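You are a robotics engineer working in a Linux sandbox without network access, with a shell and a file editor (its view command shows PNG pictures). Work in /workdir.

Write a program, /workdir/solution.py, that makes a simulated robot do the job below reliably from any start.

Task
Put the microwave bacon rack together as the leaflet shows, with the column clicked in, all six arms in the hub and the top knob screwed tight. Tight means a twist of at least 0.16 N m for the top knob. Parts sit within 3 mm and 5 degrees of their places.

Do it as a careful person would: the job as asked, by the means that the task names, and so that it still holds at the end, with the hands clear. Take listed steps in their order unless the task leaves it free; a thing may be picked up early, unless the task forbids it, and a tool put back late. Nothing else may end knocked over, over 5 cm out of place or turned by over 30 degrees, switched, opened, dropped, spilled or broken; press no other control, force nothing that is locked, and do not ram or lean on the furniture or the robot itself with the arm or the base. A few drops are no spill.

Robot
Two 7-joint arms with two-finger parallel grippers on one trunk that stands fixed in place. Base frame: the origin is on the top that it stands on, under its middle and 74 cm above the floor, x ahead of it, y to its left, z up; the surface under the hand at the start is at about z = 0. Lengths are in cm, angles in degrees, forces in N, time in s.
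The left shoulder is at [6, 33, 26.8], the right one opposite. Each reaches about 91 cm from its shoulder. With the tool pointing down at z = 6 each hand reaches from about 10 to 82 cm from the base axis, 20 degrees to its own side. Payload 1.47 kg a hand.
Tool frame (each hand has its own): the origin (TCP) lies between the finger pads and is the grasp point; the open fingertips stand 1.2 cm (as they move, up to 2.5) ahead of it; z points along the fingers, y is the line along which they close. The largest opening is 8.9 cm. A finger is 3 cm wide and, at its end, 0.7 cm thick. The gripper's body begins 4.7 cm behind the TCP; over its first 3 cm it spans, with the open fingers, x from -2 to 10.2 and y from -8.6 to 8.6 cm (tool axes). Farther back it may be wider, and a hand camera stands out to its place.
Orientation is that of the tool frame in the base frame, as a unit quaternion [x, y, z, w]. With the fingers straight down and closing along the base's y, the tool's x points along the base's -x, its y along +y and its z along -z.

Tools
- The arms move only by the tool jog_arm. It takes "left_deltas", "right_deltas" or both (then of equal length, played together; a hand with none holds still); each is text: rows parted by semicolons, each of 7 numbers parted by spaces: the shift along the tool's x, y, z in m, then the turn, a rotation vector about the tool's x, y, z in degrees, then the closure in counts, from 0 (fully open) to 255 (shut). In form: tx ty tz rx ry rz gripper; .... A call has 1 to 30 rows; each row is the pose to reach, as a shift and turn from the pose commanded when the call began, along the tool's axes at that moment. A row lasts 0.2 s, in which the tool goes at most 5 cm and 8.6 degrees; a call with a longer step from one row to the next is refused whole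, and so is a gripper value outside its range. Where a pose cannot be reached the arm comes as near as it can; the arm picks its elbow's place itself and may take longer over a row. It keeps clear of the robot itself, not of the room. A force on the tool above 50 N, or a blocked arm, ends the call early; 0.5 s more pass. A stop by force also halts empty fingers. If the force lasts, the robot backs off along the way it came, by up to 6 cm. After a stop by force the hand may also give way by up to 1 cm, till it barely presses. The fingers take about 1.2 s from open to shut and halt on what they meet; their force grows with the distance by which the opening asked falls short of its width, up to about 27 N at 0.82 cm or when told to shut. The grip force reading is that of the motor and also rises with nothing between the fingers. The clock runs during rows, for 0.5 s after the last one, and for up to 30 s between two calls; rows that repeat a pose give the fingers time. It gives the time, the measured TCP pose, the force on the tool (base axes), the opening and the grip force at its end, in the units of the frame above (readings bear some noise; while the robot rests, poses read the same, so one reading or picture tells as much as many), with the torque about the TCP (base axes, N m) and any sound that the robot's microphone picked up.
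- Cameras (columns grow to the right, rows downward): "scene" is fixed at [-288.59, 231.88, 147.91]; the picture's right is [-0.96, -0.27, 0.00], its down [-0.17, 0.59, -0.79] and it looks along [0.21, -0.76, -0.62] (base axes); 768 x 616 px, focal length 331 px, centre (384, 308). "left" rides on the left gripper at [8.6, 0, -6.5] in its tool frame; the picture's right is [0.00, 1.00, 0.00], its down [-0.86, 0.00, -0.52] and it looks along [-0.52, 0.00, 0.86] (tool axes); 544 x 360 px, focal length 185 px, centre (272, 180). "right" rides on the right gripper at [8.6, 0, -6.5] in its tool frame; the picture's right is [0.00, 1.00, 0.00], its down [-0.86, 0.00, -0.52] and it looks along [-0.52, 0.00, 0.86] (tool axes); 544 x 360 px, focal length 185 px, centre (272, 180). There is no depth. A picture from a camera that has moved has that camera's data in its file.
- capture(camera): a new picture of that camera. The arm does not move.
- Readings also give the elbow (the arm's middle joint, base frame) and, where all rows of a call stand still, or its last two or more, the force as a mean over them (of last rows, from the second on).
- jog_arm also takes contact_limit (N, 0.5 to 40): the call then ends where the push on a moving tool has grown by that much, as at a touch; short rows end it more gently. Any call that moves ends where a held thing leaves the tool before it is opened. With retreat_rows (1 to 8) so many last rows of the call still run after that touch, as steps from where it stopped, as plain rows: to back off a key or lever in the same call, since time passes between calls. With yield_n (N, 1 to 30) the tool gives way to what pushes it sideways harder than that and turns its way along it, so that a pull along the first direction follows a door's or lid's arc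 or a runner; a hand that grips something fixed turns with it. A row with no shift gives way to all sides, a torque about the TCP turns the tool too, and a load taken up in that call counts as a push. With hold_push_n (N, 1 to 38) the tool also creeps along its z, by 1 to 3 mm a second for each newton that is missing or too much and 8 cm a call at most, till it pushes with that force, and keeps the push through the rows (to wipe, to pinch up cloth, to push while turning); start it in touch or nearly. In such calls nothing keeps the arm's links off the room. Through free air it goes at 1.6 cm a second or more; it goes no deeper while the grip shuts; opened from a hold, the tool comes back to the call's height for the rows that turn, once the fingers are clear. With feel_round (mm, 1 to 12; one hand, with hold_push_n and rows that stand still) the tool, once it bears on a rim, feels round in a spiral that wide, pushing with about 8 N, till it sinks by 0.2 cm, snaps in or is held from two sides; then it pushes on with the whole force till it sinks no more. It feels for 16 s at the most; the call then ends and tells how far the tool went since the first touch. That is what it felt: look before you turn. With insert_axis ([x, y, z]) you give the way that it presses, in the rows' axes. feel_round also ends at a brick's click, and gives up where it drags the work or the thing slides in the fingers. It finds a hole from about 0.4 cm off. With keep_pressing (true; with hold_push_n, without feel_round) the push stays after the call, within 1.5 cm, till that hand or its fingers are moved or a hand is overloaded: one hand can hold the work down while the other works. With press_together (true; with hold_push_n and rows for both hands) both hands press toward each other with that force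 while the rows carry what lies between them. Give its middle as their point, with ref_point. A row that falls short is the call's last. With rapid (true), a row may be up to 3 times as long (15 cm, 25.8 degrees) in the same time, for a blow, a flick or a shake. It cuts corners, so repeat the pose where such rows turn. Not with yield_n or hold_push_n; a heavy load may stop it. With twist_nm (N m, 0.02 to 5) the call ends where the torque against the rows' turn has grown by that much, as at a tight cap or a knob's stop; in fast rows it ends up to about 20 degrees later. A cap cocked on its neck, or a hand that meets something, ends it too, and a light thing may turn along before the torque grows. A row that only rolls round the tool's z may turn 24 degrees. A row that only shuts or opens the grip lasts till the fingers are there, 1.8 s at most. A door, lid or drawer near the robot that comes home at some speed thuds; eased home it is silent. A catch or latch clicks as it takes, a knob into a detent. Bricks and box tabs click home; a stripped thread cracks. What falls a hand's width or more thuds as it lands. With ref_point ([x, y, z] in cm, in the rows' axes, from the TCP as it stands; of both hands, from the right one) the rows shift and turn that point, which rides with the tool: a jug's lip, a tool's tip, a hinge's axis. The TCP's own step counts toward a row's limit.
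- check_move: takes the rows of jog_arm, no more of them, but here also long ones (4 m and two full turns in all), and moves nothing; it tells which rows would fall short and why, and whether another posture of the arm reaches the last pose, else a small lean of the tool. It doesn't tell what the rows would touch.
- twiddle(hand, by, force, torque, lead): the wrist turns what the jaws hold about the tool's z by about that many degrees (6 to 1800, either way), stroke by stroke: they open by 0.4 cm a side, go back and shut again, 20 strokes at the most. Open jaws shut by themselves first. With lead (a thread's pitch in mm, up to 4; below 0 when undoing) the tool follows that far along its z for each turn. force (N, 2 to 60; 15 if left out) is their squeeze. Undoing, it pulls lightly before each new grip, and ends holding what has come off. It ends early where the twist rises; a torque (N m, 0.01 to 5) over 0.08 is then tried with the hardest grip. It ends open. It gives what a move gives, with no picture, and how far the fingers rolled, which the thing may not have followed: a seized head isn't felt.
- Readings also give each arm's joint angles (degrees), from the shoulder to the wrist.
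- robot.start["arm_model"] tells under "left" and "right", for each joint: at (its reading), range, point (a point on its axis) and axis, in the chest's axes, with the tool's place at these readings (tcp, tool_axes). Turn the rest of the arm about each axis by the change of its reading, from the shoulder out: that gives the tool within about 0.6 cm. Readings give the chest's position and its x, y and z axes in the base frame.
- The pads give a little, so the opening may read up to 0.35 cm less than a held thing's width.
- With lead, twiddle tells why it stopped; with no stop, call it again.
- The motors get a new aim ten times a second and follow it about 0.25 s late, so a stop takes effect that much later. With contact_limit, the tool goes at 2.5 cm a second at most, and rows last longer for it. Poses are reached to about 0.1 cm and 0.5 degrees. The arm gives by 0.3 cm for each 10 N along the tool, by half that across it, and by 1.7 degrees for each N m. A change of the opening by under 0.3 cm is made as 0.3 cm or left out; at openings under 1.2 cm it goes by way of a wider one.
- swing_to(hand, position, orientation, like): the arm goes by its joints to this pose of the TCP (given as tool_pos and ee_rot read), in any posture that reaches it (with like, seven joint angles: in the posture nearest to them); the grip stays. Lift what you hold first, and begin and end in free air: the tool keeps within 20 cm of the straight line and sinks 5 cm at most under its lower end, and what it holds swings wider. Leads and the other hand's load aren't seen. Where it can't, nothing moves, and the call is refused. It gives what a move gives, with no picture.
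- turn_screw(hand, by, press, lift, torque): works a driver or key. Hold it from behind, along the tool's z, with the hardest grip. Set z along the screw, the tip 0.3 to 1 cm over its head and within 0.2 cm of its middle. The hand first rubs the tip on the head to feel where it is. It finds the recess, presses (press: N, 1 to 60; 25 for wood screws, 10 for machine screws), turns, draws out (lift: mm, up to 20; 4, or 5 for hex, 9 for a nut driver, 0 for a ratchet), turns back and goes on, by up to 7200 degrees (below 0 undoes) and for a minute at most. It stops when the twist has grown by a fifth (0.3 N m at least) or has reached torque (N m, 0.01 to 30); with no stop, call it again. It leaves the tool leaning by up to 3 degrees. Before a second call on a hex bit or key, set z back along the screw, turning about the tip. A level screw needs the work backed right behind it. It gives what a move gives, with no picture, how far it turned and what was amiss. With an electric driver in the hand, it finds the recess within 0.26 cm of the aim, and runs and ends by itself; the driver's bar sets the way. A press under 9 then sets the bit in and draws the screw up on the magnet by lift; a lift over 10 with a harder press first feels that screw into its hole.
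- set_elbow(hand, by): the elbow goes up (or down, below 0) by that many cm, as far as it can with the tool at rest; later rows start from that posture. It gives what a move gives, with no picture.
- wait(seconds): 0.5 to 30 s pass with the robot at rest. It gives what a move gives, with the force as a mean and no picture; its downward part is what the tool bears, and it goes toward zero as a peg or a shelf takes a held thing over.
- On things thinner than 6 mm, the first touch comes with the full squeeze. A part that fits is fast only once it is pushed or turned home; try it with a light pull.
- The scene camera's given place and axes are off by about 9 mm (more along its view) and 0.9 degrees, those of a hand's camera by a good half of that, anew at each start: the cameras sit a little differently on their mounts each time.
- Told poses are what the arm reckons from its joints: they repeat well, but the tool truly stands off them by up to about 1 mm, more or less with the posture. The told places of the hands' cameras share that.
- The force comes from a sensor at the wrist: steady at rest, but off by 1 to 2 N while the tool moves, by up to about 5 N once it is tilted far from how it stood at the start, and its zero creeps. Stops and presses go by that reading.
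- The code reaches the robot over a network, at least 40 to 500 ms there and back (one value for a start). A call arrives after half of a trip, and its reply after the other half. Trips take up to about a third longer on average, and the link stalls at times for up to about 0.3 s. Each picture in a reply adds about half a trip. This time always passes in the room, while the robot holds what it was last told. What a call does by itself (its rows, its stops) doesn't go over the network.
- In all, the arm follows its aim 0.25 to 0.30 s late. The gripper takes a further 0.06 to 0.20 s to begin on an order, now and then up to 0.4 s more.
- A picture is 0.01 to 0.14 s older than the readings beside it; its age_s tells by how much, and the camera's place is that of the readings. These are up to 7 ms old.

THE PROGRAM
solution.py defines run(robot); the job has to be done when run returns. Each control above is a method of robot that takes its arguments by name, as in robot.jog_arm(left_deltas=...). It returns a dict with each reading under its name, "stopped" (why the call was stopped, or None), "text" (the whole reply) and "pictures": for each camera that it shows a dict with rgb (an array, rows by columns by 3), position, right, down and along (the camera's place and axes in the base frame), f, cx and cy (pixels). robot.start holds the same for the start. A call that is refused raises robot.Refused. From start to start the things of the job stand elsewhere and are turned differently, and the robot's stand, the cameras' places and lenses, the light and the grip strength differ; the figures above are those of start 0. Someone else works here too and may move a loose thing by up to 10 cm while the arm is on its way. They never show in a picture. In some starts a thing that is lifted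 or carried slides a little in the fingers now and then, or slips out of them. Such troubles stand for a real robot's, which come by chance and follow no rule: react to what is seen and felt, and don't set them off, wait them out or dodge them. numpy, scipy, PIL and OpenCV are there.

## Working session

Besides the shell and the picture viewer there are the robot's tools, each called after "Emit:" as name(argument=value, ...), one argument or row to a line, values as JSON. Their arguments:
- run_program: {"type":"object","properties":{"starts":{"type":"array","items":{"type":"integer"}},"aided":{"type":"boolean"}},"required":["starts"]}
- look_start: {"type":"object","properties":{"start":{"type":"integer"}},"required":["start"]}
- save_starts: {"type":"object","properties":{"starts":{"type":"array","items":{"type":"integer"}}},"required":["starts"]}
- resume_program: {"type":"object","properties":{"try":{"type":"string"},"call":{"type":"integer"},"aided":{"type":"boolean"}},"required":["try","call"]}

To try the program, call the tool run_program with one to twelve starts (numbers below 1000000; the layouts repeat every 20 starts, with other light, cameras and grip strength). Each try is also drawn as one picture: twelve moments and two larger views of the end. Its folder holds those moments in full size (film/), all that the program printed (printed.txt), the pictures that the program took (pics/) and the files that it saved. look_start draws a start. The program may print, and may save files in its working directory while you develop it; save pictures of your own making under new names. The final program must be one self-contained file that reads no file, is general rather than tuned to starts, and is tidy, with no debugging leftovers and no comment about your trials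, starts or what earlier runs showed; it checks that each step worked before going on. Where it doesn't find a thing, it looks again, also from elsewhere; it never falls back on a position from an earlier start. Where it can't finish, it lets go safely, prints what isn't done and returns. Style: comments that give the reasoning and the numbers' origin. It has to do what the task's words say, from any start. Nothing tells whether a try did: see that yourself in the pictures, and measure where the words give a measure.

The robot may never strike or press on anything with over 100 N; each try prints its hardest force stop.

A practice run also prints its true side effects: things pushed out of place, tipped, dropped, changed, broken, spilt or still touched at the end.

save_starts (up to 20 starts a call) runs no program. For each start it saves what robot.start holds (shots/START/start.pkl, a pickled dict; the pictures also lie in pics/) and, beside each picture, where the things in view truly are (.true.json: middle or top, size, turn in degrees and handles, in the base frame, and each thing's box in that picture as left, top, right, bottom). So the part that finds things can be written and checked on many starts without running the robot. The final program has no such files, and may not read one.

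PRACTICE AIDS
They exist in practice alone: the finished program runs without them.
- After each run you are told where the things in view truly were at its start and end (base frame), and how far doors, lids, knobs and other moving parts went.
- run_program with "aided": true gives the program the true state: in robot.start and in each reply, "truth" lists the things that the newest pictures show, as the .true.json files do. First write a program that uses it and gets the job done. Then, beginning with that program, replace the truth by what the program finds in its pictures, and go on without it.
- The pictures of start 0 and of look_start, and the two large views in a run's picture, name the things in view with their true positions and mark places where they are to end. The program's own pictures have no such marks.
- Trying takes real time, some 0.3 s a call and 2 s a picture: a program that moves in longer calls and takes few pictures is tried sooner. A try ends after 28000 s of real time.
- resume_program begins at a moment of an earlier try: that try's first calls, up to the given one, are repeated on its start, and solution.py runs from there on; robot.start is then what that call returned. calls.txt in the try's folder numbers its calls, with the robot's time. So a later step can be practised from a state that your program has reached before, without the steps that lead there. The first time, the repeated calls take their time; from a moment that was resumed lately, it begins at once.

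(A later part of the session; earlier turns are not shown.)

Emit:
run_program(
  starts=[0,2],
  aided=true,
)

```text
start 0: the program ran to its end; ended at 423 s after 303 calls; force stops 0; side effects: none; picture: runs/017_start0/film.png
truly, at the start (base frame, cm): drip dish middle [32.9, 23.5, 1.5], turned 82.0 degrees; round grate middle [34.9, 57.1, 1.6], turned -88.0 degrees; rack hub middle [29.8, 42.9, 2.2], turned -88.0 degrees; rack arm middle [44.2, -19.0, 2.1], turned -89.0 degrees; rack arm middle [40.2, -19.0, 2.1], turned -89.0 degrees; rack arm middle [36.2, -19.1, 2.1], turned -89.0 degrees; rack arm middle [32.2, -19.1, 2.1], turned -89.0 degrees; rack arm middle [28.2, -19.2, 2.1], turned -89.0 degrees; rack arm middle [24.2, -19.2, 2.1], turned -89.0 degrees; splatter shield middle [34.1, -4.8, 2.5], turned -89.0 degrees; rack column middle [40.3, 42.5, 10.4], turned -88.0 degrees; bacon rack leaflet middle [58.5, 29.1, 13.3], turned -83.0 degrees; second bacon rack tray middle [34.1, -9.4, 1.0], turned -89.0 degrees; first bacon rack tray middle [31.5, 51.8, 1.3], turned -88.0 degrees
truly, at the end (base frame, cm): drip dish middle [32.9, 23.5, 1.5], turned 82.0 degrees; round grate middle [32.9, 23.5, 2.0], turned -128.0 degrees; rack hub middle [32.9, 23.5, 15.8], turned -157.0 degrees; rack arm middle [28.4, 21.5, 16.0], turned -157.0 degrees; rack arm middle [37.5, 25.4, 16.0], turned 23.0 degrees; rack arm middle [32.4, 18.6, 16.0], turned -97.0 degrees; rack arm middle [33.5, 28.4, 16.0], turned 83.0 degrees; rack arm middle [36.9, 20.5, 16.0], turned -37.0 degrees; rack arm middle [29.0, 26.4, 16.0], turned 143.0 degrees; splatter shield middle [32.9, 23.5, 17.6], turned -55.0 degrees; rack column middle [32.9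, 23.5, 10.8], turned -98.0 degrees; top knob middle [32.9, 23.5, 21.8], turned -153.0 degrees; bacon rack leaflet middle [58.5, 29.1, 13.3], turned -83.0 degrees; first bacon rack tray middle [31.4, 51.7, 1.3], turned -88.0 degrees; second bacon rack tray middle [34.1, -9.4, 1.0], turned -89.0 degrees
 in row 13 (left hand): the force on the tool changed by as much as was asked; the commanded pose now lies on the row's line, as far along as the tool got"]
RESULT arm4 (array([33.5, 28.4, 16. ]), 83.0, 3) (array([33.5 , 28.36, 16.1 ]), 83.0)
    arm2 shut [ 28.17 -17.82   4.8 ] psi -89.1 F [0.  0.3 0.2] Tz 0.03 w 1.01 q [ 65  30   1 108  -1  42 158] ['clock: 309.0']
inhand [-1.38  0.    2.7 ]
    arm2 down -0.11 [35.79 21.3  18.69] psi -37.2 F [-0.5  0.4  1.3] Tz 0.03 w 1.01 q [  4 -28  16 149   9  58 157] ['clock: 325.6', "stopped in row 13 (left hand): the force on the tool changed by as much as was asked; the commanded pose now lies on the row's line, as far along as the tool got"]
RESULT arm2 (array([36.8, 20.5, 16. ]), -37.0, 3) (array([36.81, 20.55, 16.1 ]), -37.0)
    arm5 shut [ 24.15 -17.82   4.84] psi -88.9 F [0.  0.3 0.2] Tz 0.03 w 1.01 q [ 96  31 -28 111  21  43 147] ['clock: 340.9']
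inhand [-1.38  0.03  2.74]
SLIP arm5_carry [0.13 0.01 0.23] 4 -0.14047994671955166 1.01
SLIP arm5_held1 [-0.08 -0.06  0.03] 3 0.0 1.01
    arm5 down -0.19 [30.04 25.65 18.91] psi 143.3 F [-0.1  0.3  1.2] Tz 0.02 w 1.01 q [ 17 -44   0 160   0  64 -20] ['clock: 354.6', "stopped in row 13 (left hand): the force on the tool changed by as much as was asked; the commanded pose now lies on the row's line, as far along as the tool got"]
RESULT arm5 (array([29. , 26.4, 16. ]), 143.0, 3) (array([28.99, 26.45, 16.1 ]), 143.0)
    shield shut [34.09 -4.78  5.91] psi 126.8 F [-0.1  0.3  0.5] Tz 0.04 w 3.89 q [ 54  16  -1 128   0  37   0] ['clock: 371.4']
inhand [ 0.04 -0.01  3.41]
    shield down -0.02 [32.89 23.47 20.99] psi 160.8 F [-0.2  0.4  1. ] Tz 0.03 w 3.89 q [ 19 -36   0 152   0  65   0] ['clock: 388.6', "stopped in row 21 (left hand): the force on the tool changed by as much as was asked; the commanded pose now lies on the row's line, as far along as the tool got"]
RESULT shield (array([32.9, 23.5, 17.6]), -55.0, 0) (array([32.9, 23.5, 17.6]), 82.0)
    knob shut [22.37 49.5   4.  ] psi -135.0 F [0.  0.2 1.1] Tz 0.01 w 3.19 q [-58 -24  17 176  15  27 -10] ['clock: 406.0']
inhand [0.02 0.02 2.2 ]
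    knob down 0.02 [32.85 23.51 24.02] psi 160.4 F [0.3 0.1 0.7] Tz 0.02 w 3.19 q [ 19 -38   1 148   0  70  -1] ['clock: 419.4', "stopped in row 5 (left hand): the force on the tool changed by as much as was asked; the commanded pose now lies on the row's line, as far along as the tool got"]
RESULT knob (array([32.9, 23.5, 21.8]), -153.0, 0) (array([32.9, 23.5, 21.8]), 82.0)

start 2: the program ran to its end; ended at 384 s after 317 calls; force stops 0; side effects: none; picture: runs/017_start2/film.png
truly, at the start (base frame, cm): drip dish middle [36.5, 19.9, 1.5], turned 0.0 degrees; round grate middle [36.1, 53.7, 1.7], turned -90.0 degrees; rack hub middle [30.5, 39.7, 2.2], turned -90.0 degrees; rack arm middle [42.9, -18.8, 2.1], turned -94.0 degrees; rack arm middle [38.9, -18.5, 2.1], turned -94.0 degrees; rack arm middle [34.9, -18.2, 2.1], turned -94.0 degrees; rack arm middle [31.0, -18.0, 2.1], turned -94.0 degrees; rack arm middle [27.0, -17.7, 2.1], turned -94.0 degrees; splatter shield middle [33.9, -3.8, 2.5], turned -94.0 degrees; rack column middle [41.0, 39.0, 10.4], turned -90.0 degrees; bacon rack leaflet middle [60.9, 20.7, 13.3], turned -89.0 degrees; second bacon rack tray middle [33.6, -8.4, 1.0], turned -94.0 degrees
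truly, at the end (base frame, cm): drip dish middle [36.5, 19.9, 1.5], turned 0.0 degrees; round grate middle [36.6, 19.9, 2.0], turned -120.0 degrees; rack hub middle [36.5, 19.9, 15.8], turned -119.0 degrees; rack arm middle [34.1, 15.6, 16.0], turned -119.0 degrees; rack arm middle [38.9, 24.2, 16.0], turned 61.0 degrees; rack arm middle [39.1, 15.7, 16.0], turned -59.0 degrees; rack arm middle [34.0, 24.1, 16.0], turned 121.0 degrees; rack arm middle [41.5, 20.0, 16.0], turned 1.0 degrees; rack arm middle [31.6, 19.8, 16.0], turned -179.0 degrees; splatter shield middle [36.6, 19.9, 17.6], turned -63.0 degrees; rack column middle [36.5, 19.9, 10.8], turned -120.0 degrees; top knob middle [36.5, 19.9, 21.8], turned -151.0 degrees; bacon rack leaflet middle [60.9, 20.7, 13.3], turned -89.0 degrees; first bacon rack tray middle [32.5, 48.5, 1.3], turned -90.0 degrees; second bacon rack tray middle [33.6, -8.4, 1.0], turned -94.0 degrees
0.9 F [ 0.1 -0.1  0.6] Tz 0.01 w 1.01 q [ 20 -31   0 152   0  59 -40] ['clock: 257.0', "stopped in row 12 (left hand): the force on the tool changed by as much as was asked; the commanded pose now lies on the row's line, as far along as the tool got"]
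RESULT arm4 (array([34. , 24.1, 16. ]), 121.0, 3) (array([33.98, 24.1 , 16.1 ]), 121.0)
    arm2 shut [ 27.09 -16.3    4.82] psi -94.5 F [ 0.1  0.  -0.2] Tz 0.01 w 1.01 q [ 65  27   2 113  -1  41 153] ['clock: 273.9']
inhand [-1.4   0.03  2.72]
    arm2 down -0.04 [40.02 19.95 18.78] psi 1.9 F [-0.4  0.1  0.8] Tz 0.01 w 1.01 q [  24  -18   -3  142   -1   56 -156] ['clock: 291.8', "stopped in row 13 (left hand): the force on the tool changed by as much as was asked; the commanded pose now lies on the row's line, as far along as the tool got"]
RESULT arm2 (array([41.5, 20. , 16. ]), 1.0, 3) (array([41.4 , 19.99, 16.1 ]), 1.0)
    arm5 shut [ 23.06 -16.12   4.93] psi -94.5 F [-0.1  0.1 -0.1] Tz 0.01 w 1.01 q [101  28 -32 116  22  41 141] ['clock: 310.8']
inhand [-1.37 -0.04  2.84]
    arm5 down -0.06 [33.   19.8  18.88] psi -178.2 F [-0.4  0.2  1.2] Tz 0.02 w 1.01 q [ 24 -32   1 153   1  59  27] ['clock: 325.0', "stopped in row 13 (left hand): the force on the tool changed by as much as was asked; the commanded pose now lies on the row's line, as far along as the tool got"]
RESULT arm5 (array([31.6, 19.8, 16. ]), -179.0, 3) (array([31.6 , 19.81, 16.1 ]), 181.0)
    shield shut [33.91 -3.82  5.89] psi 126.8 F [0.  0.1 0.2] Tz 0.01 w 3.96 q [ 48  14   4 130  -2  36   1] ['clock: 340.5']
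inhand [-0.02 -0.    3.39]
    shield down -0.01 [36.56 19.85 20.98] psi 156.9 F [-0.6  0.1  0.7] Tz 0.01 w 3.96 q [ 22 -26   1 145   0  61   0] ['clock: 353.9', "stopped in row 21 (left hand): the force on the tool changed by as much as was asked; the commanded pose now lies on the row's line, as far along as the tool got"]
RESULT shield (array([36.6, 19.9, 17.6]), -63.0, 0) (array([36.5, 19.9, 17.6]), 0.0)
    knob shut [23.27 46.51  4.  ] psi -142.0 F [-0.1  0.1  0.1] Tz 0.01 w 3.17 q [  4 -39 -60 175 -55  42  35] ['clock: 370.4']
inhand [0.02 0.03 2.2 ]
    knob down -0.02 [36.5  19.91 23.98] psi 156.8 F [-0.1 -1.1  0.2] Tz 0.02 w 3.17 q [ 23 -28   1 141   0  66   0] ['clock: 381.3', "stopped in row 5 (left hand): the force on the tool changed by as much as was asked; the commanded pose now lies on the row's line, as far along as the tool got"]
RESULT knob (array([36.5, 19.9, 21.8]), -151.0, 0) (array([36.5, 19.9, 21.8]), 0.0)
```

```bash
cd /workdir; grep -hE "SLIP|SHORT|MOVED|TROUBLE|feel|push|press|ease" runs/017_start*/printed.txt | cut -c1-250; du -sh runs/017_start0; df -h . | tail -1; ls runs/017_start0/pics | head -5
```

```text
    press [33.2  23.39 16.62] psi 171.7 F [-7.4  1.4 23.7] Tz 0.02 w 1.39 q [ 18 -33   1 157   0  55  11] ['clock: 115.0', 'heard: snap']
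    ease [32.95 23.45 16.58] psi 171.7 F [-1.5  0.7  2.6] Tz 0.01 w 1.39 q [ 18 -33   1 158   0  56  11] ['clock: 116.8']
SLIP arm5_carry [0.13 0.01 0.23] 4 -0.14047994671955166 1.01
SLIP arm5_held1 [-0.08 -0.06  0.03] 3 0.0 1.01
    press [36.73 19.85 16.65] psi 150.1 F [-7.4  2.6 22.9] Tz 0.0 w 1.4 q [ 22 -22   1 150   1  52  -7] ['clock: 100.5', 'heard: snap']
    ease [36.46 19.92 16.66] psi 150.1 F [ 0.4 -2.2  2.5] Tz -0.01 w 1.4 q [ 22 -23   1 150   1  52  -7] ['clock: 102.2']
86M	runs/017_start0
/dev/vda        252G  1.9G   80G   3% /
000_left.json
000_left.png
000_right.json
000_right.png
000_scene.json
```

Emit:
run_program(
  starts=[3,4,5,6,7,8],
  aided=true,
)

```text
start 3: the program ran to its end; ended at 472 s after 315 calls; force stops 0; side effects: none; picture: runs/018_start3/film.png
truly, at the start (base frame, cm): drip dish middle [31.5, 20.4, 1.5], turned -82.0 degrees; round grate middle [30.5, 53.4, 1.6], turned -91.0 degrees; rack hub middle [24.7, 39.5, 2.2], turned -91.0 degrees; rack arm middle [38.2, -17.7, 2.1], turned -82.0 degrees; rack arm middle [34.2, -18.3, 2.1], turned -82.0 degrees; rack arm middle [30.3, -18.9, 2.1], turned -82.0 degrees; rack arm middle [26.3, -19.5, 2.1], turned -82.0 degrees; splatter shield middle [26.2, -5.0, 2.5], turned -82.0 degrees; rack column middle [35.2, 38.6, 10.4], turned -91.0 degrees; bacon rack leaflet middle [54.9, 23.5, 13.3], turned -87.0 degrees; second bacon rack tray middle [26.9, -9.6, 1.0], turned -82.0 degrees; first bacon rack tray middle [26.8, 48.3, 1.3], turned -91.0 degrees
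truly, at the end (base frame, cm): drip dish middle [31.5, 20.4, 1.5], turned -82.0 degrees; round grate middle [31.4, 20.5, 2.0], turned -142.0 degrees; rack hub middle [31.5, 20.4, 15.8], turned -140.0 degrees; rack arm middle [27.7, 17.3, 16.0], turned -140.0 degrees; rack arm middle [35.3, 23.5, 16.0], turned 40.0 degrees; rack arm middle [32.4, 15.5, 16.0], turned -80.0 degrees; rack arm middle [30.7, 25.3, 16.0], turned 100.0 degrees; rack arm middle [36.1, 18.7, 16.0], turned -20.0 degrees; rack arm middle [26.9, 22.1, 16.0], turned 160.0 degrees; splatter shield middle [31.5, 20.4, 17.6], turned -46.0 degrees; rack column middle [31.5, 20.4, 10.8], turned -142.0 degrees; top knob middle [31.5, 20.4, 21.8], turned -166.0 degrees; bacon rack leaflet middle [54.9, 23.5, 13.3], turned -87.0 degrees; first bacon rack tray middle [26.8, 48.3, 1.3], turned -91.0 degrees; second bacon rack tray middle [26.9, -9.6, 1.0], turned -82.0 degrees
 158   0  62 -62] ['clock: 312.5']
RESULT arm4 (array([30.6, 25.2, 16. ]), 101.0, 3) (array([30.57, 25.21, 16.1 ]), 101.0)
    arm2 shut [ 22.24 -18.75   4.86] psi -81.9 F [-0.3 -0.2  0. ] Tz 0.0 w 0.99 q [ 99  31 -28 111  21  43 156] ['clock: 333.9']
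inhand [-1.33 -0.13  2.77]
    arm2 down -0.12 [34.93 19.26 18.75] psi -18.9 F [-0.2 -0.3  0.9] Tz 0.0 w 0.99 q [  65  -34  -37  149  -23   61 -154] ['clock: 355.2', "stopped in row 13 (left hand): the force on the tool changed by as much as was asked; the commanded pose now lies on the row's line, as far along as the tool got"]
RESULT arm2 (array([36.1, 18.8, 16. ]), -20.0, 3) (array([36.1 , 18.72, 16.1 ]), -20.0)
    arm5 shut [ 18.13 -19.31   4.87] psi -82.3 F [-0.2 -0.2  0.1] Tz 0.01 w 0.99 q [120  38 -48 110  37  49 150] ['clock: 378.4']
inhand [-1.41 -0.12  2.76]
SLIP arm5_carry [ 0.01  0.18 -0.08] 0 -0.14752727961266032 0.99
    arm5 down 0.00 [28.29 21.62 18.78] psi 159.7 F [ 0.  -0.1  1.3] Tz -0.01 w 0.99 q [ 26 -44   1 160   0  65   6] ['clock: 392.4', "stopped in row 13 (left hand): the force on the tool changed by as much as was asked; the commanded pose now lies on the row's line, as far along as the tool got"]
RESULT arm5 (array([26.9, 22.1, 16. ]), 160.0, 3) (array([26.9 , 22.08, 16.1 ]), 160.0)
    shield shut [26.27 -4.99  5.94] psi 117.6 F [-0.2  0.   0.2] Tz 0.0 w 4.09 q [ 58  10   4 137   0  34  -1] ['clock: 413.5']
inhand [0.06 0.08 3.44]
    shield down -0.01 [31.54 20.48 21.03] psi 153.8 F [-0.6  0.1  0.6] Tz -0.01 w 4.09 q [ 25 -37   1 152   1  65  -1] ['clock: 431.9', "stopped in row 21 (left hand): the force on the tool changed by as much as was asked; the commanded pose now lies on the row's line, as far along as the tool got"]
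RESULT shield (array([31.5, 20.5, 17.6]), -46.0, 0) (array([31.5, 20.4, 17.6]), -82.0)
    SHORT [13.02 41.11 12.  ] [14.27 42.62 16.28] psi -131.0 F [-0.2 -0.1  0.1] Tz -0.01 w 5.05 q [-49 -89   0 178   0  90   0] ['clock: 441.5']
    knob shut [17.62 46.34  4.02] psi -131.2 F [-0.4  0.1  0. ] Tz 0.0 w 3.17 q [ -5 -90 -81 181 -81  90  45] ['clock: 452.0']
inhand [-0.05  0.01  2.22]
    knob down 0.03 [31.58 20.42 24.05] psi 153.7 F [-0.5  0.7  0.4] Tz -0.02 w 3.17 q [ 26 -38   0 148   1  70  -1] ['clock: 467.8', "stopped in row 6 (left hand): the force on the tool changed by as much as was asked; the commanded pose now lies on the row's line, as far along as the tool got"]
RESULT knob (array([31.5, 20.4, 21.8]), -166.0, 0) (array([31.5, 20.4, 21.8]), -82.0)

start 4: the program ran to its end; ended at 514 s after 304 calls; force stops 0; side effects: none; picture: runs/018_start4/film.png
truly, at the start (base frame, cm): drip dish middle [26.5, 24.6, 1.5], turned 104.0 degrees; round grate middle [36.1, 58.7, 1.7], turned -90.0 degrees; rack hub middle [30.5, 44.7, 2.2], turned -90.0 degrees; rack arm middle [43.1, -16.9, 2.1], turned -85.0 degrees; rack arm middle [39.1, -17.2, 2.1], turned -85.0 degrees; rack arm middle [35.1, -17.5, 2.1], turned -85.0 degrees; rack arm middle [31.1, -17.8, 2.1], turned -85.0 degrees; rack arm middle [27.1, -18.1, 2.1], turned -85.0 degrees; splatter shield middle [32.0, -3.4, 2.5], turned -85.0 degrees; rack column middle [41.0, 44.0, 10.4], turned -90.0 degrees; second bacon rack tray middle [32.3, -8.0, 1.0], turned -85.0 degrees; bacon rack leaflet middle [61.0, 36.5, 13.3], turned -92.0 degrees; first bacon rack tray middle [32.5, 53.5, 1.3], turned -90.0 degrees
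truly, at the end (base frame, cm): drip dish middle [26.5, 24.6, 1.5], turned 104.0 degrees; round grate middle [26.5, 24.6, 2.0], turned -136.0 degrees; rack hub middle [26.5, 24.6, 15.8], turned -138.0 degrees; rack arm middle [22.9, 21.3, 16.0], turned -138.0 degrees; rack arm middle [30.2, 27.9, 16.0], turned 42.0 degrees; rack arm middle [27.5, 19.8, 16.0], turned -78.0 degrees; rack arm middle [25.5, 29.4, 16.0], turned 102.0 degrees; rack arm middle [31.2, 23.0, 16.0], turned -18.0 degrees; rack arm middle [21.8, 26.1, 16.0], turned 162.0 degrees; splatter shield middle [26.5, 24.6, 17.6], turned -56.0 degrees; rack column middle [26.5, 24.6, 10.8], turned -136.0 degrees; top knob middle [26.5, 24.6, 21.8], turned -159.0 degrees; first bacon rack tray middle [32.4, 53.5, 1.3], turned -90.0 degrees; bacon rack leaflet middle [61.0, 36.5, 13.3], turned -92.0 degrees; second bacon rack tray middle [32.3, -8.0, 1.0], turned -85.0 degrees
.83] psi -85.4 F [ 0.  -0.8  0.2] Tz 0.0 w 0.99 q [ 65  27   2 112  -2  41 163] ['clock: 369.1']
inhand [-1.36 -0.01  2.73]
SLIP arm2_held1 [0.05 0.05 0.15] 3 -0.6610569203381829 0.99
    arm2 down -0.18 [29.97 23.44 18.8 ] psi -16.7 F [-0.1 -0.6  1.1] Tz 0.02 w 0.99 q [  52  -48  -28  158  -22   68 -155] ['clock: 392.3', "stopped in row 13 (left hand): the force on the tool changed by as much as was asked; the commanded pose now lies on the row's line, as far along as the tool got"]
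RESULT arm2 (array([31.2, 23. , 16. ]), -18.0, 3) (array([31.16, 23.09, 16.1 ]), -18.0)
    arm5 shut [ 22.97 -17.01   4.88] psi -85.4 F [ 0.1 -0.7  0.2] Tz 0.01 w 0.99 q [ 99  29 -30 114  21  42 152] ['clock: 414.1']
inhand [-1.4   0.02  2.78]
SLIP arm5_carry [0.04 0.03 0.12] 3 -0.07715573542401444 0.99
SLIP arm5_held1 [-0.02 -0.09  0.03] 3 0.0 0.99
    arm5 down -0.14 [23.14 25.66 18.89] psi 161.7 F [-0.4 -0.9  1.1] Tz 0.01 w 0.99 q [ 22 -64   1 168   1  76   4] ['clock: 434.2', "stopped in row 12 (left hand): the force on the tool changed by as much as was asked; the commanded pose now lies on the row's line, as far along as the tool got"]
RESULT arm5 (array([21.8, 26.1, 16. ]), 162.0, 3) (array([21.84, 26.11, 16.1 ]), 162.0)
    shield shut [31.98 -3.44  5.89] psi 125.5 F [-0.3 -0.5  1.5] Tz -0.03 w 3.99 q [ 50  12   5 133  -2  35   2] ['clock: 456.7']
inhand [ 0.   -0.04  3.39]
SLIP shield_carry [ 0.07  0.08 -0.01] 0 -2.2539153619257775 3.95
    shield down 0.98 [26.48 24.63 21.96] psi 157.2 F [ 0.5 -2.1 -0.8] Tz 0.01 w 3.95 q [ 22 -54   0 159   0  75  -1] ['clock: 470.4', "stopped in row 16 (left hand): the force on the tool changed by as much as was asked; the commanded pose now lies on the row's line, as far along as the tool got"]
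    push 0.32 [26.5  24.67 21.3 ] psi 157.2 F [ 1.1 -4.   0.6] Tz 0.01 w 3.95 q [ 22 -54   0 160   0  73  -1] ['clock: 473.2']
RESULT shield (array([26.5, 24.6, 17.6]), -56.0, 0) (array([26.5, 24.6, 17.6]), 104.0)
    knob shut [23.31 51.51  4.  ] psi -133.2 F [ 0.1 -0.8  0.9] Tz 0.01 w 3.19 q [-46 -18  -2 172  -1  25   1] ['clock: 495.9']
inhand [-0.01 -0.    2.2 ]
    knob down 0.03 [26.52 24.57 24.03] psi 157.7 F [ 0.6 -1.   1. ] Tz 0.01 w 3.19 q [ 22 -53   0 156   0  78   0] ['clock: 509.5', "stopped in row 5 (left hand): the force on the tool changed by as much as was asked; the commanded pose now lies on the row's line, as far along as the tool got"]
RESULT knob (array([26.5, 24.6, 21.8]), -159.0, 0) (array([26.5, 24.6, 21.8]), 104.0)

start 5: the program ran to its end; ended at 390 s after 306 calls; force stops 0; side effects: none; picture: runs/018_start5/film.png
truly, at the start (base frame, cm): drip dish middle [23.9, 24.8, 1.5], turned -76.0 degrees; round grate middle [26.1, 58.7, 1.7], turned -90.0 degrees; rack hub middle [20.5, 44.7, 2.2], turned -90.0 degrees; rack arm middle [33.6, -13.2, 2.1], turned -85.0 degrees; rack arm middle [29.6, -13.6, 2.1], turned -85.0 degrees; rack arm middle [25.6, -14.0, 2.1], turned -85.0 degrees; rack arm middle [21.6, -14.4, 2.1], turned -85.0 degrees; splatter shield middle [22.3, 0.1, 2.5], turned -85.0 degrees; rack column middle [31.0, 44.0, 10.4], turned -90.0 degrees; bacon rack leaflet middle [50.3, 24.9, 13.3], turned -91.0 degrees; second bacon rack tray middle [22.7, -4.5, 1.0], turned -85.0 degrees
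truly, at the end (base frame, cm): drip dish middle [23.9, 24.8, 1.5], turned -76.0 degrees; round grate middle [24.0, 24.7, 2.0], turned -134.0 degrees; rack hub middle [24.0, 24.8, 15.8], turned -136.0 degrees; rack arm middle [20.4, 21.4, 16.0], turned -136.0 degrees; rack arm middle [27.5, 28.2, 16.0], turned 44.0 degrees; rack arm middle [25.1, 20.0, 16.0], turned -76.0 degrees; rack arm middle [22.8, 29.6, 16.0], turned 104.0 degrees; rack arm middle [28.7, 23.4, 16.0], turned -16.0 degrees; rack arm middle [19.2, 26.1, 16.0], turned 164.0 degrees; splatter shield middle [23.9, 24.8, 17.6], turned -46.0 degrees; rack column middle [23.9, 24.8, 10.8], turned -136.0 degrees; top knob middle [23.9, 24.8, 21.8], turned 177.0 degrees; bacon rack leaflet middle [50.3, 24.9, 13.3], turned -91.0 degrees; first bacon rack tray middle [22.5, 53.5, 1.3], turned -90.0 degrees; second bacon rack tray middle [22.7, -4.5, 1.0], turned -85.0 degrees
ce on the tool changed by as much as was asked; the commanded pose now lies on the row's line, as far along as the tool got"]
RESULT arm4 (array([22.8, 29.6, 16. ]), 104.0, 3) (array([22.71, 29.55, 16.1 ]), 104.0)
    arm2 shut [ 17.48 -13.33   4.85] psi -84.8 F [-0.1  0.2  0. ] Tz 0.0 w 0.99 q [134  34 -59 124  42  45 142] ['clock: 276.1']
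inhand [-1.38 -0.02  2.75]
    arm2 down -0.06 [27.33 23.85 18.79] psi -15.9 F [-0.2  0.3  0.6] Tz 0.0 w 0.99 q [  51  -54  -25  162  -21   71 -153] ['clock: 294.1', "stopped in row 12 (left hand): the force on the tool changed by as much as was asked; the commanded pose now lies on the row's line, as far along as the tool got"]
RESULT arm2 (array([28.7, 23.5, 16. ]), -16.0, 3) (array([28.61, 23.45, 16.1 ]), -16.0)
    arm5 shut [ 13.6  -13.67   4.9 ] psi -85.4 F [-0.3  0.2 -0.3] Tz -0.01 w 0.99 q [139  34 -60 125  42  45 146] ['clock: 313.2']
inhand [-1.45 -0.04  2.79]
SLIP arm5_carry [0.01 0.04 0.16] 3 -0.28161213780191474 0.99
SLIP arm5_held1 [ 0.05 -0.01  0.09] 3 -0.5466787099425403 0.99
    arm5 down -0.20 [20.58 25.75 18.94] psi 164.6 F [-0.4  0.3  0.9] Tz 0.0 w 0.99 q [ 26 -72   1 170   1  82  10] ['clock: 327.0', "stopped in row 13 (left hand): the force on the tool changed by as much as was asked; the commanded pose now lies on the row's line, as far along as the tool got"]
RESULT arm5 (array([19.2, 26.1, 16. ]), 164.0, 3) (array([19.29, 26.15, 16.1 ]), 164.0)
    shield shut [22.22  0.1   5.95] psi 116.2 F [-0.2  0.1 -0.3] Tz 0.0 w 4.07 q [ 60  -1   4 150   0  30   0] ['clock: 344.7']
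inhand [ 0.03 -0.07  3.45]
    shield down 0.04 [23.88 24.78 21.09] psi 155.4 F [-0.5  0.5  0.2] Tz 0.0 w 4.07 q [ 24 -60   1 163   0  78   0] ['clock: 358.7', "stopped in row 21 (left hand): the force on the tool changed by as much as was asked; the commanded pose now lies on the row's line, as far along as the tool got"]
RESULT shield (array([23.9, 24.8, 17.6]), -46.0, 0) (array([23.9, 24.8, 17.6]), -76.0)
    knob shut [13.25 51.45  4.02] psi -111.8 F [-0.1  0.   0. ] Tz 0.0 w 3.2 q [-16 -85 -82 176 -81  86  48] ['clock: 375.4']
inhand [0.06 0.02 2.22]
    knob down -0.00 [23.9  24.83 24.02] psi 155.4 F [-0.3  0.1  0.4] Tz 0.01 w 3.2 q [ 24 -60   0 158   0  82  -1] ['clock: 386.9', "stopped in row 6 (left hand): the force on the tool changed by as much as was asked; the commanded pose now lies on the row's line, as far along as the tool got"]
RESULT knob (array([23.9, 24.8, 21.8]), 177.0, 0) (array([23.9, 24.8, 21.8]), -76.0)

start 6: the program ran to its end; ended at 392 s after 294 calls; force stops 0; side effects: none; picture: runs/018_start6/film.png
truly, at the start (base frame, cm): drip dish middle [36.6, 22.9, 1.5], turned 170.0 degrees; round grate middle [36.6, 55.3, 1.6], turned -91.0 degrees; rack hub middle [30.8, 41.4, 2.1], turned -91.0 degrees; rack arm middle [40.6, -16.1, 2.1], turned -82.0 degrees; rack arm middle [36.7, -16.7, 2.1], turned -82.0 degrees; rack arm middle [32.7, -17.2, 2.1], turned -82.0 degrees; rack arm middle [28.7, -17.8, 2.1], turned -82.0 degrees; rack arm middle [24.8, -18.4, 2.1], turned -82.0 degrees; rack arm middle [20.8, -19.0, 2.1], turned -82.0 degrees; splatter shield middle [28.6, -3.4, 2.5], turned -82.0 degrees; rack column middle [41.3, 40.5, 10.4], turned -91.0 degrees; top knob middle [23.7, 48.3, 1.8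], turned -91.0 degrees; second bacon rack tray middle [29.3, -7.9, 1.0], turned -82.0 degrees; bacon rack leaflet middle [60.9, 30.4, 13.3], turned -91.0 degrees
truly, at the end (base frame, cm): drip dish middle [36.6, 22.9, 1.5], turned 170.0 degrees; round grate middle [36.7, 22.8, 2.0], turned -130.0 degrees; rack hub middle [36.6, 22.8, 15.8], turned -130.0 degrees; rack arm middle [33.5, 19.1, 16.0], turned -130.0 degrees; rack arm middle [39.8, 26.6, 16.0], turned 50.0 degrees; rack arm middle [38.3, 18.2, 16.0], turned -70.0 degrees; rack arm middle [34.9, 27.5, 16.0], turned 110.0 degrees; rack arm middle [41.5, 22.0, 16.0], turned -10.0 degrees; rack arm middle [31.8, 23.7, 16.0], turned 170.0 degrees; splatter shield middle [36.6, 22.9, 17.6], turned -42.0 degrees; rack column middle [36.6, 22.9, 10.8], turned -130.0 degrees; top knob middle [36.6, 22.9, 21.8], turned -150.0 degrees; bacon rack leaflet middle [60.9, 30.4, 13.3], turned -91.0 degrees; first bacon rack tray middle [32.9, 50.1, 1.3], turned -91.0 degrees; second bacon rack tray middle [29.3, -7.9, 1.0], turned -82.0 degrees
.1  0.   0.8] Tz 0.0 w 0.99 q [ 14 -32  -1 153   0  58 -56] ['clock: 262.1', "stopped in row 12 (left hand): the force on the tool changed by as much as was asked; the commanded pose now lies on the row's line, as far along as the tool got"]
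RESULT arm4 (array([34.9, 27.4, 16. ]), 110.0, 3) (array([34.92, 27.4 , 16.1 ]), 110.0)
    arm2 shut [ 24.62 -17.04   4.85] psi -81.6 F [ 0.   0.2 -0.2] Tz 0.0 w 0.99 q [ 97  30 -30 112  22  43 153] ['clock: 280.6']
inhand [-1.37 -0.01  2.75]
    arm2 down -0.09 [40.14 22.21 18.76] psi -10.3 F [-0.1  0.3  0.6] Tz -0.01 w 0.99 q [  67  -28  -46  142  -23   60 -154] ['clock: 297.4', "stopped in row 13 (left hand): the force on the tool changed by as much as was asked; the commanded pose now lies on the row's line, as far along as the tool got"]
RESULT arm2 (array([41.4, 22. , 16. ]), -10.0, 3) (array([41.43, 21.95, 16.1 ]), -10.0)
    arm5 shut [ 20.57 -17.64   4.87] psi -81.9 F [-0.3  0.3  0. ] Tz -0.01 w 0.99 q [103  29 -31 115  22  42 157] ['clock: 315.7']
inhand [-1.37  0.02  2.78]
    arm5 down -0.08 [33.2  23.43 18.8 ] psi 169.9 F [-0.3  0.2  1. ] Tz -0.01 w 0.99 q [ 19 -34   1 154   0  60   9] ['clock: 328.3', "stopped in row 12 (left hand): the force on the tool changed by as much as was asked; the commanded pose now lies on the row's line, as far along as the tool got"]
RESULT arm5 (array([31.8, 23.7, 16. ]), 170.0, 3) (array([31.77, 23.65, 16.1 ]), 170.0)
    shield shut [28.59 -3.36  5.92] psi 121.8 F [-0.2  0.4  0.4] Tz 0.01 w 4.06 q [ 54   9   4 137  -2  34   1] ['clock: 347.5']
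inhand [0.06 0.02 3.42]
    shield down 0.02 [36.58 22.95 21.04] psi 161.6 F [-0.3  0.4  0.4] Tz 0.0 w 4.06 q [ 18 -28   1 146   0  62   0] ['clock: 360.4', "stopped in row 21 (left hand): the force on the tool changed by as much as was asked; the commanded pose now lies on the row's line, as far along as the tool got"]
RESULT shield (array([36.6, 22.9, 17.6]), -42.0, 0) (array([36.6, 22.9, 17.6]), 170.0)
    knob shut [23.74 48.24  3.92] psi -139.1 F [-0.1  0.1  0.5] Tz -0.01 w 3.17 q [-26 -23 -21 176 -18  28  12] ['clock: 378.1']
inhand [-0.05  0.    2.12]
    knob down 0.06 [36.64 22.87 23.98] psi 161.4 F [-0.4 -0.1  0.6] Tz 0.0 w 3.17 q [ 18 -29   0 142   0  67  -1] ['clock: 388.5', "stopped in row 6 (left hand): the force on the tool changed by as much as was asked; the commanded pose now lies on the row's line, as far along as the tool got"]
RESULT knob (array([36.6, 22.9, 21.8]), -150.0, 0) (array([36.6, 22.9, 21.8]), 170.0)

start 7: the program ran to its end; ended at 439 s after 314 calls; force stops 0; side effects: none; picture: runs/018_start7/film.png
truly, at the start (base frame, cm): drip dish middle [36.2, 22.7, 1.5], turned -176.0 degrees; round grate middle [34.6, 56.1, 1.6], turned -83.0 degrees; rack hub middle [30.7, 41.5, 2.1], turned -83.0 degrees; rack arm middle [40.2, -18.1, 2.1], turned -103.0 degrees; rack arm middle [36.3, -17.2, 2.1], turned -103.0 degrees; rack arm middle [32.4, -16.3, 2.1], turned -103.0 degrees; rack arm middle [28.5, -15.4, 2.1], turned -103.0 degrees; splatter shield middle [33.7, -1.9, 2.5], turned -103.0 degrees; rack column middle [41.2, 42.1, 10.4], turned -83.0 degrees; bacon rack leaflet middle [60.0, 24.9, 13.3], turned -90.0 degrees; second bacon rack tray middle [32.6, -6.4, 1.0], turned -103.0 degrees;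 first bacon rack tray middle [31.6, 50.5, 1.3], turned -83.0 degrees
truly, at the end (base frame, cm): drip dish middle [36.2, 22.7, 1.5], turned -176.0 degrees; round grate middle [36.2, 22.7, 2.0], turned -116.0 degrees; rack hub middle [36.2, 22.7, 15.8], turned -118.0 degrees; rack arm middle [33.9, 18.3, 16.0], turned -118.0 degrees; rack arm middle [38.5, 27.1, 16.0], turned 62.0 degrees; rack arm middle [38.9, 18.6, 16.0], turned -57.0 degrees; rack arm middle [33.6, 26.9, 16.0], turned 123.0 degrees; rack arm middle [41.1, 22.9, 16.0], turned 2.0 degrees; rack arm middle [31.3, 22.5, 16.0], turned -178.0 degrees; splatter shield middle [36.2, 22.7, 17.6], turned -70.0 degrees; rack column middle [36.2, 22.7, 10.8], turned -116.0 degrees; top knob middle [36.2, 22.7, 21.8], turned -143.0 degrees; bacon rack leaflet middle [60.0, 24.9, 13.3], turned -90.0 degrees; first bacon rack tray middle [31.6, 50.5, 1.3], turned -83.0 degrees; second bacon rack tray middle [32.6, -6.4, 1.0], turned -103.0 degrees
t tool went since the first touch: [-0.06, 0.23, -1.63]', 'stopped in row 5 (left hand): it sank and bears again, or is held from two sides; the commanded pose is now the measured one']
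RESULT arm4 (array([33.6, 26.9, 16. ]), 122.0, 3) (array([33.6 , 26.86, 16.1 ]), 122.0)
    arm2 shut [ 24.89 -13.15   4.89] psi -102.9 F [0.3 0.2 0. ] Tz 0.0 w 1.01 q [ 58  22  10 122  -6  38 149] ['clock: 309.6']
inhand [-1.39  0.03  2.78]
    arm2 down -0.11 [39.77 22.85 18.77] psi 2.5 F [ 0.6 -0.1  1. ] Tz 0.01 w 1.01 q [  36  -21  -19  144   -8   57 -154] ['clock: 329.4', "stopped in row 12 (left hand): the force on the tool changed by as much as was asked; the commanded pose now lies on the row's line, as far along as the tool got"]
RESULT arm2 (array([41.1, 22.9, 16. ]), 3.0, 3) (array([41.09, 22.96, 16.1 ]), 3.0)
    arm5 shut [ 21.09 -12.23   4.86] psi -102.9 F [ 0.3  0.1 -0.2] Tz -0.01 w 1.01 q [122  29 -51 125  34  42 124] ['clock: 351.0']
inhand [-1.42 -0.07  2.76]
SLIP arm5_held1 [ 0.14  0.15 -0.01] 1 -0.006202374451305559 1.01
    arm5 down -0.06 [32.64 22.59 18.79] psi -176.9 F [0.1 0.  1.4] Tz 0.01 w 1.01 q [ 22 -35   0 155   0  60  25] ['clock: 367.1', "stopped in row 12 (left hand): the force on the tool changed by as much as was asked; the commanded pose now lies on the row's line, as far along as the tool got"]
RESULT arm5 (array([31.3, 22.5, 16. ]), -178.0, 3) (array([31.3 , 22.53, 16.1 ]), 182.0)
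    shield shut [33.75 -1.91  5.95] psi 128.4 F [ 0.3 -0.2  0.1] Tz 0.01 w 4.07 q [ 47  12   5 134  -2  35   1] ['clock: 385.7']
inhand [-0.04  0.03  3.45]
    shield down -0.01 [36.24 22.68 21.04] psi 161.2 F [ 0.3 -0.1  0.4] Tz 0.0 w 4.07 q [ 18 -29   0 147   0  62   0] ['clock: 403.0', "stopped in row 21 (left hand): the force on the tool changed by as much as was asked; the commanded pose now lies on the row's line, as far along as the tool got"]
RESULT shield (array([36.2, 22.7, 17.6]), -70.0, 0) (array([36.2, 22.7, 17.6]), -176.0)
    knob shut [22.75 47.38  4.02] psi -139.4 F [ 0.5 -0.3  0. ] Tz 0.0 w 3.13 q [  0 -38 -58 175 -54  41  35] ['clock: 421.1']
inhand [0.05 0.02 2.22]
    knob down 0.01 [36.2  22.73 24.03] psi 161.2 F [ 0.4 -0.6  0.3] Tz 0.0 w 3.13 q [ 18 -30   0 143   0  67   0] ['clock: 435.1', "stopped in row 5 (left hand): the force on the tool changed by as much as was asked; the commanded pose now lies on the row's line, as far along as the tool got"]
RESULT knob (array([36.2, 22.7, 21.8]), -143.0, 0) (array([36.2, 22.7, 21.8]), -176.0)

start 8: the program ran to its end; ended at 487 s after 317 calls; force stops 0; side effects: none; picture: runs/018_start8/film.png
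truly, at the start (base frame, cm): drip dish middle [30.0, 22.7, 1.5], turned -90.0 degrees; round grate middle [31.1, 53.7, 1.7], turned -90.0 degrees; rack hub middle [25.5, 39.7, 2.2], turned -90.0 degrees; rack arm middle [38.7, -20.4, 2.1], turned -82.0 degrees; rack arm middle [34.7, -20.9, 2.1], turned -82.0 degrees; rack arm middle [30.8, -21.4, 2.1], turned -82.0 degrees; rack arm middle [26.8, -22.0, 2.1], turned -82.0 degrees; splatter shield middle [26.9, -7.5, 2.5], turned -82.0 degrees; rack column middle [36.0, 39.0, 10.4], turned -90.0 degrees; bacon rack leaflet middle [56.0, 23.2, 13.3], turned -92.0 degrees; second bacon rack tray middle [27.5, -12.1, 1.0], turned -82.0 degrees; first bacon rack tray middle [27.5, 48.5, 1.3], turned -90.0 degrees
truly, at the end (base frame, cm): drip dish middle [30.0, 22.7, 1.5], turned -90.0 degrees; round grate middle [30.0, 22.6, 2.0], turned -120.0 degrees; rack hub middle [30.0, 22.7, 15.8], turned -152.0 degrees; rack arm middle [25.7, 20.4, 16.0], turned -152.0 degrees; rack arm middle [34.3, 25.1, 16.0], turned 28.0 degrees; rack arm middle [29.8, 17.8, 16.0], turned -92.0 degrees; rack arm middle [30.2, 27.6, 16.0], turned 88.0 degrees; rack arm middle [34.2, 20.1, 16.0], turned -32.0 degrees; rack arm middle [25.8, 25.3, 16.0], turned 148.0 degrees; splatter shield middle [30.0, 22.7, 17.6], turned -43.0 degrees; rack column middle [30.0, 22.7, 10.8], turned -90.0 degrees; top knob middle [30.0, 22.7, 21.8], turned -161.0 degrees; bacon rack leaflet middle [56.0, 23.2, 13.3], turned -92.0 degrees; first bacon rack tray middle [27.5, 48.5, 1.3], turned -90.0 degrees
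nded pose now lies on the row's line, as far along as the tool got"]
RESULT arm2 (array([34.1, 20.1, 16. ]), -33.0, 3) (array([34.11, 20.03, 16.1 ]), -33.0)
    arm5 shut [ 18.69 -21.58   4.83] psi -82.1 F [ 1.1 -0.3 -0.8] Tz 0.0 w 0.99 q [119  43 -50 104  41  52 148] ['clock: 381.0']
inhand [-1.43  0.02  2.73]
    arm5 down 1.57 [27.23 24.56 20.4 ] psi 146.6 F [ 0.8 -0.2 -0.1] Tz 0.0 w 0.99 q [ 21 -52   0 161   0  70 -12] ['clock: 398.0', "stopped in row 4 (left hand): the force on the tool changed by as much as was asked; the commanded pose now lies on the row's line, as far along as the tool got"]
    push 1.55 [27.25 24.55 20.38] psi 146.8 F [0.5 0.9 5.3] Tz 0.02 w 0.99 q [ 21 -52   0 161   0  70 -12] ['clock: 400.5']
    feel -0.11 [27.03 24.62 18.72] psi 146.8 F [1. 0. 1.] Tz 0.0 w 0.99 q [ 21 -51   0 164   0  68 -12] ['clock: 406.0', 'the left tool went since the first touch: [-0.21, 0.05, -1.64]', 'stopped in row 5 (left hand): it sank and bears again, or is held from two sides; the commanded pose is now the measured one']
RESULT arm5 (array([25.8, 25.3, 16. ]), 148.0, 3) (array([25.84, 25.3 , 16.1 ]), 148.0)
    shield shut [26.94 -7.41  5.87] psi 117.3 F [0.4 0.  1. ] Tz -0.06 w 4.08 q [ 60  13   2 132  -1  35   1] ['clock: 429.0']
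inhand [ 0.11 -0.01  3.37]
    shield down -0.02 [29.9  22.75 20.95] psi 157.0 F [ 0.8 -0.5 -0.5] Tz 0.01 w 4.08 q [ 23 -43   0 156   0  67   0] ['clock: 446.5', "stopped in row 21 (left hand): the force on the tool changed by as much as was asked; the commanded pose now lies on the row's line, as far along as the tool got"]
RESULT shield (array([29.9, 22.7, 17.6]), -43.0, 0) (array([30. , 22.7, 17.6]), -90.0)
    SHORT [13.58 41.33 12.  ] [14.51 42.37 14.94] psi -132.5 F [ 1.3 -0.5 -0.4] Tz 0.01 w 5.01 q [-49 -90   1 180   1  90  -2] ['clock: 458.5']
    SHORT [18.3 46.5  9. ] [15.12 43.   14.04] psi -132.5 F [ 1.1 -0.9 -0.3] Tz 0.01 w 5.01 q [-50 -86   3 181   3  85  -3] ['clock: 460.1']
    knob shut [18.27 46.54  4.07] psi -132.4 F [ 1.1 -0.9 -0.4] Tz -0.01 w 3.21 q [ -1 -87 -80 179 -80  87  46] ['clock: 468.6']
inhand [-0.06 -0.03  2.27]
    knob down -0.03 [29.98 22.71 24.04] psi 156.7 F [ 1.6 -0.1 -0.7] Tz 0.01 w 3.21 q [ 24 -44   0 151   0  73   0] ['clock: 483.1', "stopped in row 5 (left hand): the force on the tool changed by as much as was asked; the commanded pose now lies on the row's line, as far along as the tool got"]
RESULT knob (array([30. , 22.7, 21.8]), -161.0, 0) (array([30. , 22.7, 21.8]), -90.0)
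```

```bash
cd /workdir; grep -E "SLIP|SHORT|MOVED|TROUBLE|feel|push|press" runs/018_start*/printed.txt | sed 's/runs.018_start//; s/.printed.txt//' | cut -c1-190
```

```text
3:    press [31.77 20.23 16.58] psi 128.0 F [-7.8  3.  22.6] Tz 0.03 w 1.39 q [ 26 -33   1 157   0  55 -26] ['clock: 114.6', 'heard: snap']
3:SLIP arm0_carry [-0.11  0.2   0.02] 0 -0.14751329009530423 0.99
3:SLIP arm3_held1 [0.1  0.16 0.04] 0 -0.055413279753764755 0.99
3:    push 0.14 [30.94 23.88 18.91] psi 97.9 F [ 0.   0.1 -0.3] Tz 0.0 w 0.99 q [ 21 -40   0 158   0  62 -62] ['clock: 312.5']
3:SLIP arm5_carry [ 0.01  0.18 -0.08] 0 -0.14752727961266032 0.99
3:    SHORT [13.02 41.11 12.  ] [14.27 42.62 16.28] psi -131.0 F [-0.2 -0.1  0.1] Tz -0.01 w 5.05 q [-49 -89   0 178   0  90   0] ['clock: 441.5']
4:SLIP grate_carry [ 0.03 -0.05  0.57] 0 3.180761943259654 4.52
4:SLIP grate_held1 [0.02 0.06 0.29] 1 -0.38765385008159114 4.52
4:    press [26.81 24.42 16.73] psi 133.7 F [-5.8  1.3 24. ] Tz -0.02 w 1.41 q [ 22 -51   0 167   0  64 -24] ['clock: 131.9', 'heard: snap']
4:SLIP arm0_held1 [ 0.02 -0.08  0.13] 2 0.2561193180728196 0.99
4:SLIP arm2_held1 [0.05 0.05 0.15] 3 -0.6610569203381829 0.99
4:SLIP arm5_carry [0.04 0.03 0.12] 3 -0.07715573542401444 0.99
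4:SLIP arm5_held1 [-0.02 -0.09  0.03] 3 0.0 0.99
4:SLIP shield_carry [ 0.07  0.08 -0.01] 0 -2.2539153619257775 3.95
4:    push 0.32 [26.5  24.67 21.3 ] psi 157.2 F [ 1.1 -4.   0.6] Tz 0.01 w 3.95 q [ 22 -54   0 160   0  73  -1] ['clock: 473.2']
5:    SHORT [17.9 24.8  7. ] [15.84 24.79 11.25] psi 179.7 F [0.1 0.1 0. ] Tz 0.01 w 8.88 q [  87 -116  -51  181  -51  115   88] ['clock: 37.8']
5:    push 2.53 [23.98 24.72  6.8 ] psi 152.3 F [ 0.1  0.4 -0.5] Tz 0.0 w 4.6 q [ 10 -46  24 181  24  45 -18] ['clock: 64.5']
5:    feel 2.42 [23.97 24.74  6.69] psi 152.3 F [ 0.   0.1 -0.6] Tz 0.01 w 4.6 q [ 10 -46  24 181  25  45 -18] ['clock: 77.1']
5:SLIP column_carry [-0.   -0.02  0.52] 0 -0.04619540170159553 1.4
5:    press [24.14 24.67 17.13] psi 133.7 F [-6.7  2.7 22.1] Tz 0.0 w 1.4 q [ 24 -60   0 170   0  70 -22] ['clock: 104.3', 'heard: snap']
5:    SHORT [14.44 41.2  12.2 ] [15.42 41.79 14.41] psi -149.8 F [-0.2  0.2  0.1] Tz 0.0 w 4.53 q [-40 -89  -4 181  -4  88  -9] ['clock: 114.8']
5:SLIP arm0_carry [ 0.08 -0.04  0.32] 5 -0.28070674165616083 0.99
5:SLIP arm0_held1 [-0.1  -0.02  0.05] 5 -0.5318899037371807 0.99
5:SLIP arm3_held1 [ 0.04 -0.04  0.2 ] 4 0.31086334625302925 0.99
5:SLIP arm5_carry [0.01 0.04 0.16] 3 -0.28161213780191474 0.99
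5:SLIP arm5_held1 [ 0.05 -0.01  0.09] 3 -0.5466787099425403 0.99
6:SLIP column_held1 [-0.05 -0.02  0.26] 0 -0.15994331145151364 1.41
6:    press [36.86 22.78 16.93] psi 139.9 F [-10.5   3.2  25.2] Tz -0.04 w 1.41 q [ 18 -24   0 151   1  54 -22] ['clock: 101.3', 'heard: snap']
6:SLIP arm3_carry [0.09 0.07 0.24] 3 -0.30107153069639025 0.99
6:SLIP arm3_held1 [-0.05 -0.02 -0.  ] 3 0.5122547151540289 0.99
7:    press [36.47 22.66 16.6 ] psi 153.9 F [-5.   2.4 22.7] Tz -0.02 w 1.41 q [ 18 -25   1 152   1  52  -8] ['clock: 108.7', 'heard: snap']
7:    push 1.53 [37.91 25.82 20.47] psi 64.0 F [0.1 1.  5.2] Tz 0.0 w 1.01 q [  14  -27   -1  147    0   60 -103] ['clock: 210.9']
7:    feel -0.10 [37.74 26.01 18.84] psi 64.5 F [0.2 0.1 0.7] Tz 0.0 w 1.01 q [  14  -26   -1  149   -1   57 -102] ['clock: 215.9', 'the left tool went since the first touch: [-0.18, 0.2, -1
7:    push 1.57 [34.35 25.54 20.45] psi 124.3 F [-0.2  1.   5.5] Tz 0.0 w 1.01 q [ 15 -35   0 152   0  62 -41] ['clock: 284.5']
7:    feel -0.09 [34.28 25.8  18.79] psi 123.4 F [ 0.3 -0.2  0.7] Tz 0.0 w 1.01 q [ 15 -34  -1 154   0  60 -42] ['clock: 289.9', 'the left tool went since the first touch: [-0.06, 0.23, -1.6
7:SLIP arm5_held1 [ 0.14  0.15 -0.01] 1 -0.006202374451305559 1.01
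8:    press [30.29 22.54 16.7 ] psi 179.8 F [-5.   3.5 23.5] Tz 0.05 w 1.41 q [ 22 -39   1 161   1  58  22] ['clock: 123.7', 'heard: snap']
8:SLIP arm4_carry [ 0.07 -0.02  0.18] 3 -0.00045109570723411707 0.99
8:SLIP arm4_held1 [-0.01  0.01  0.03] 3 0.0 0.99
8:    push 1.55 [27.25 24.55 20.38] psi 146.8 F [0.5 0.9 5.3] Tz 0.02 w 0.99 q [ 21 -52   0 161   0  70 -12] ['clock: 400.5']
8:    feel -0.11 [27.03 24.62 18.72] psi 146.8 F [1. 0. 1.] Tz 0.0 w 0.99 q [ 21 -51   0 164   0  68 -12] ['clock: 406.0', 'the left tool went since the first touch: [-0.21, 0.05, -1.64]', '
8:    SHORT [13.58 41.33 12.  ] [14.51 42.37 14.94] psi -132.5 F [ 1.3 -0.5 -0.4] Tz 0.01 w 5.01 q [-49 -90   1 180   1  90  -2] ['clock: 458.5']
8:    SHORT [18.3 46.5  9. ] [15.12 43.   14.04] psi -132.5 F [ 1.1 -0.9 -0.3] Tz 0.01 w 5.01 q [-50 -86   3 181   3  85  -3] ['clock: 460.1']
```

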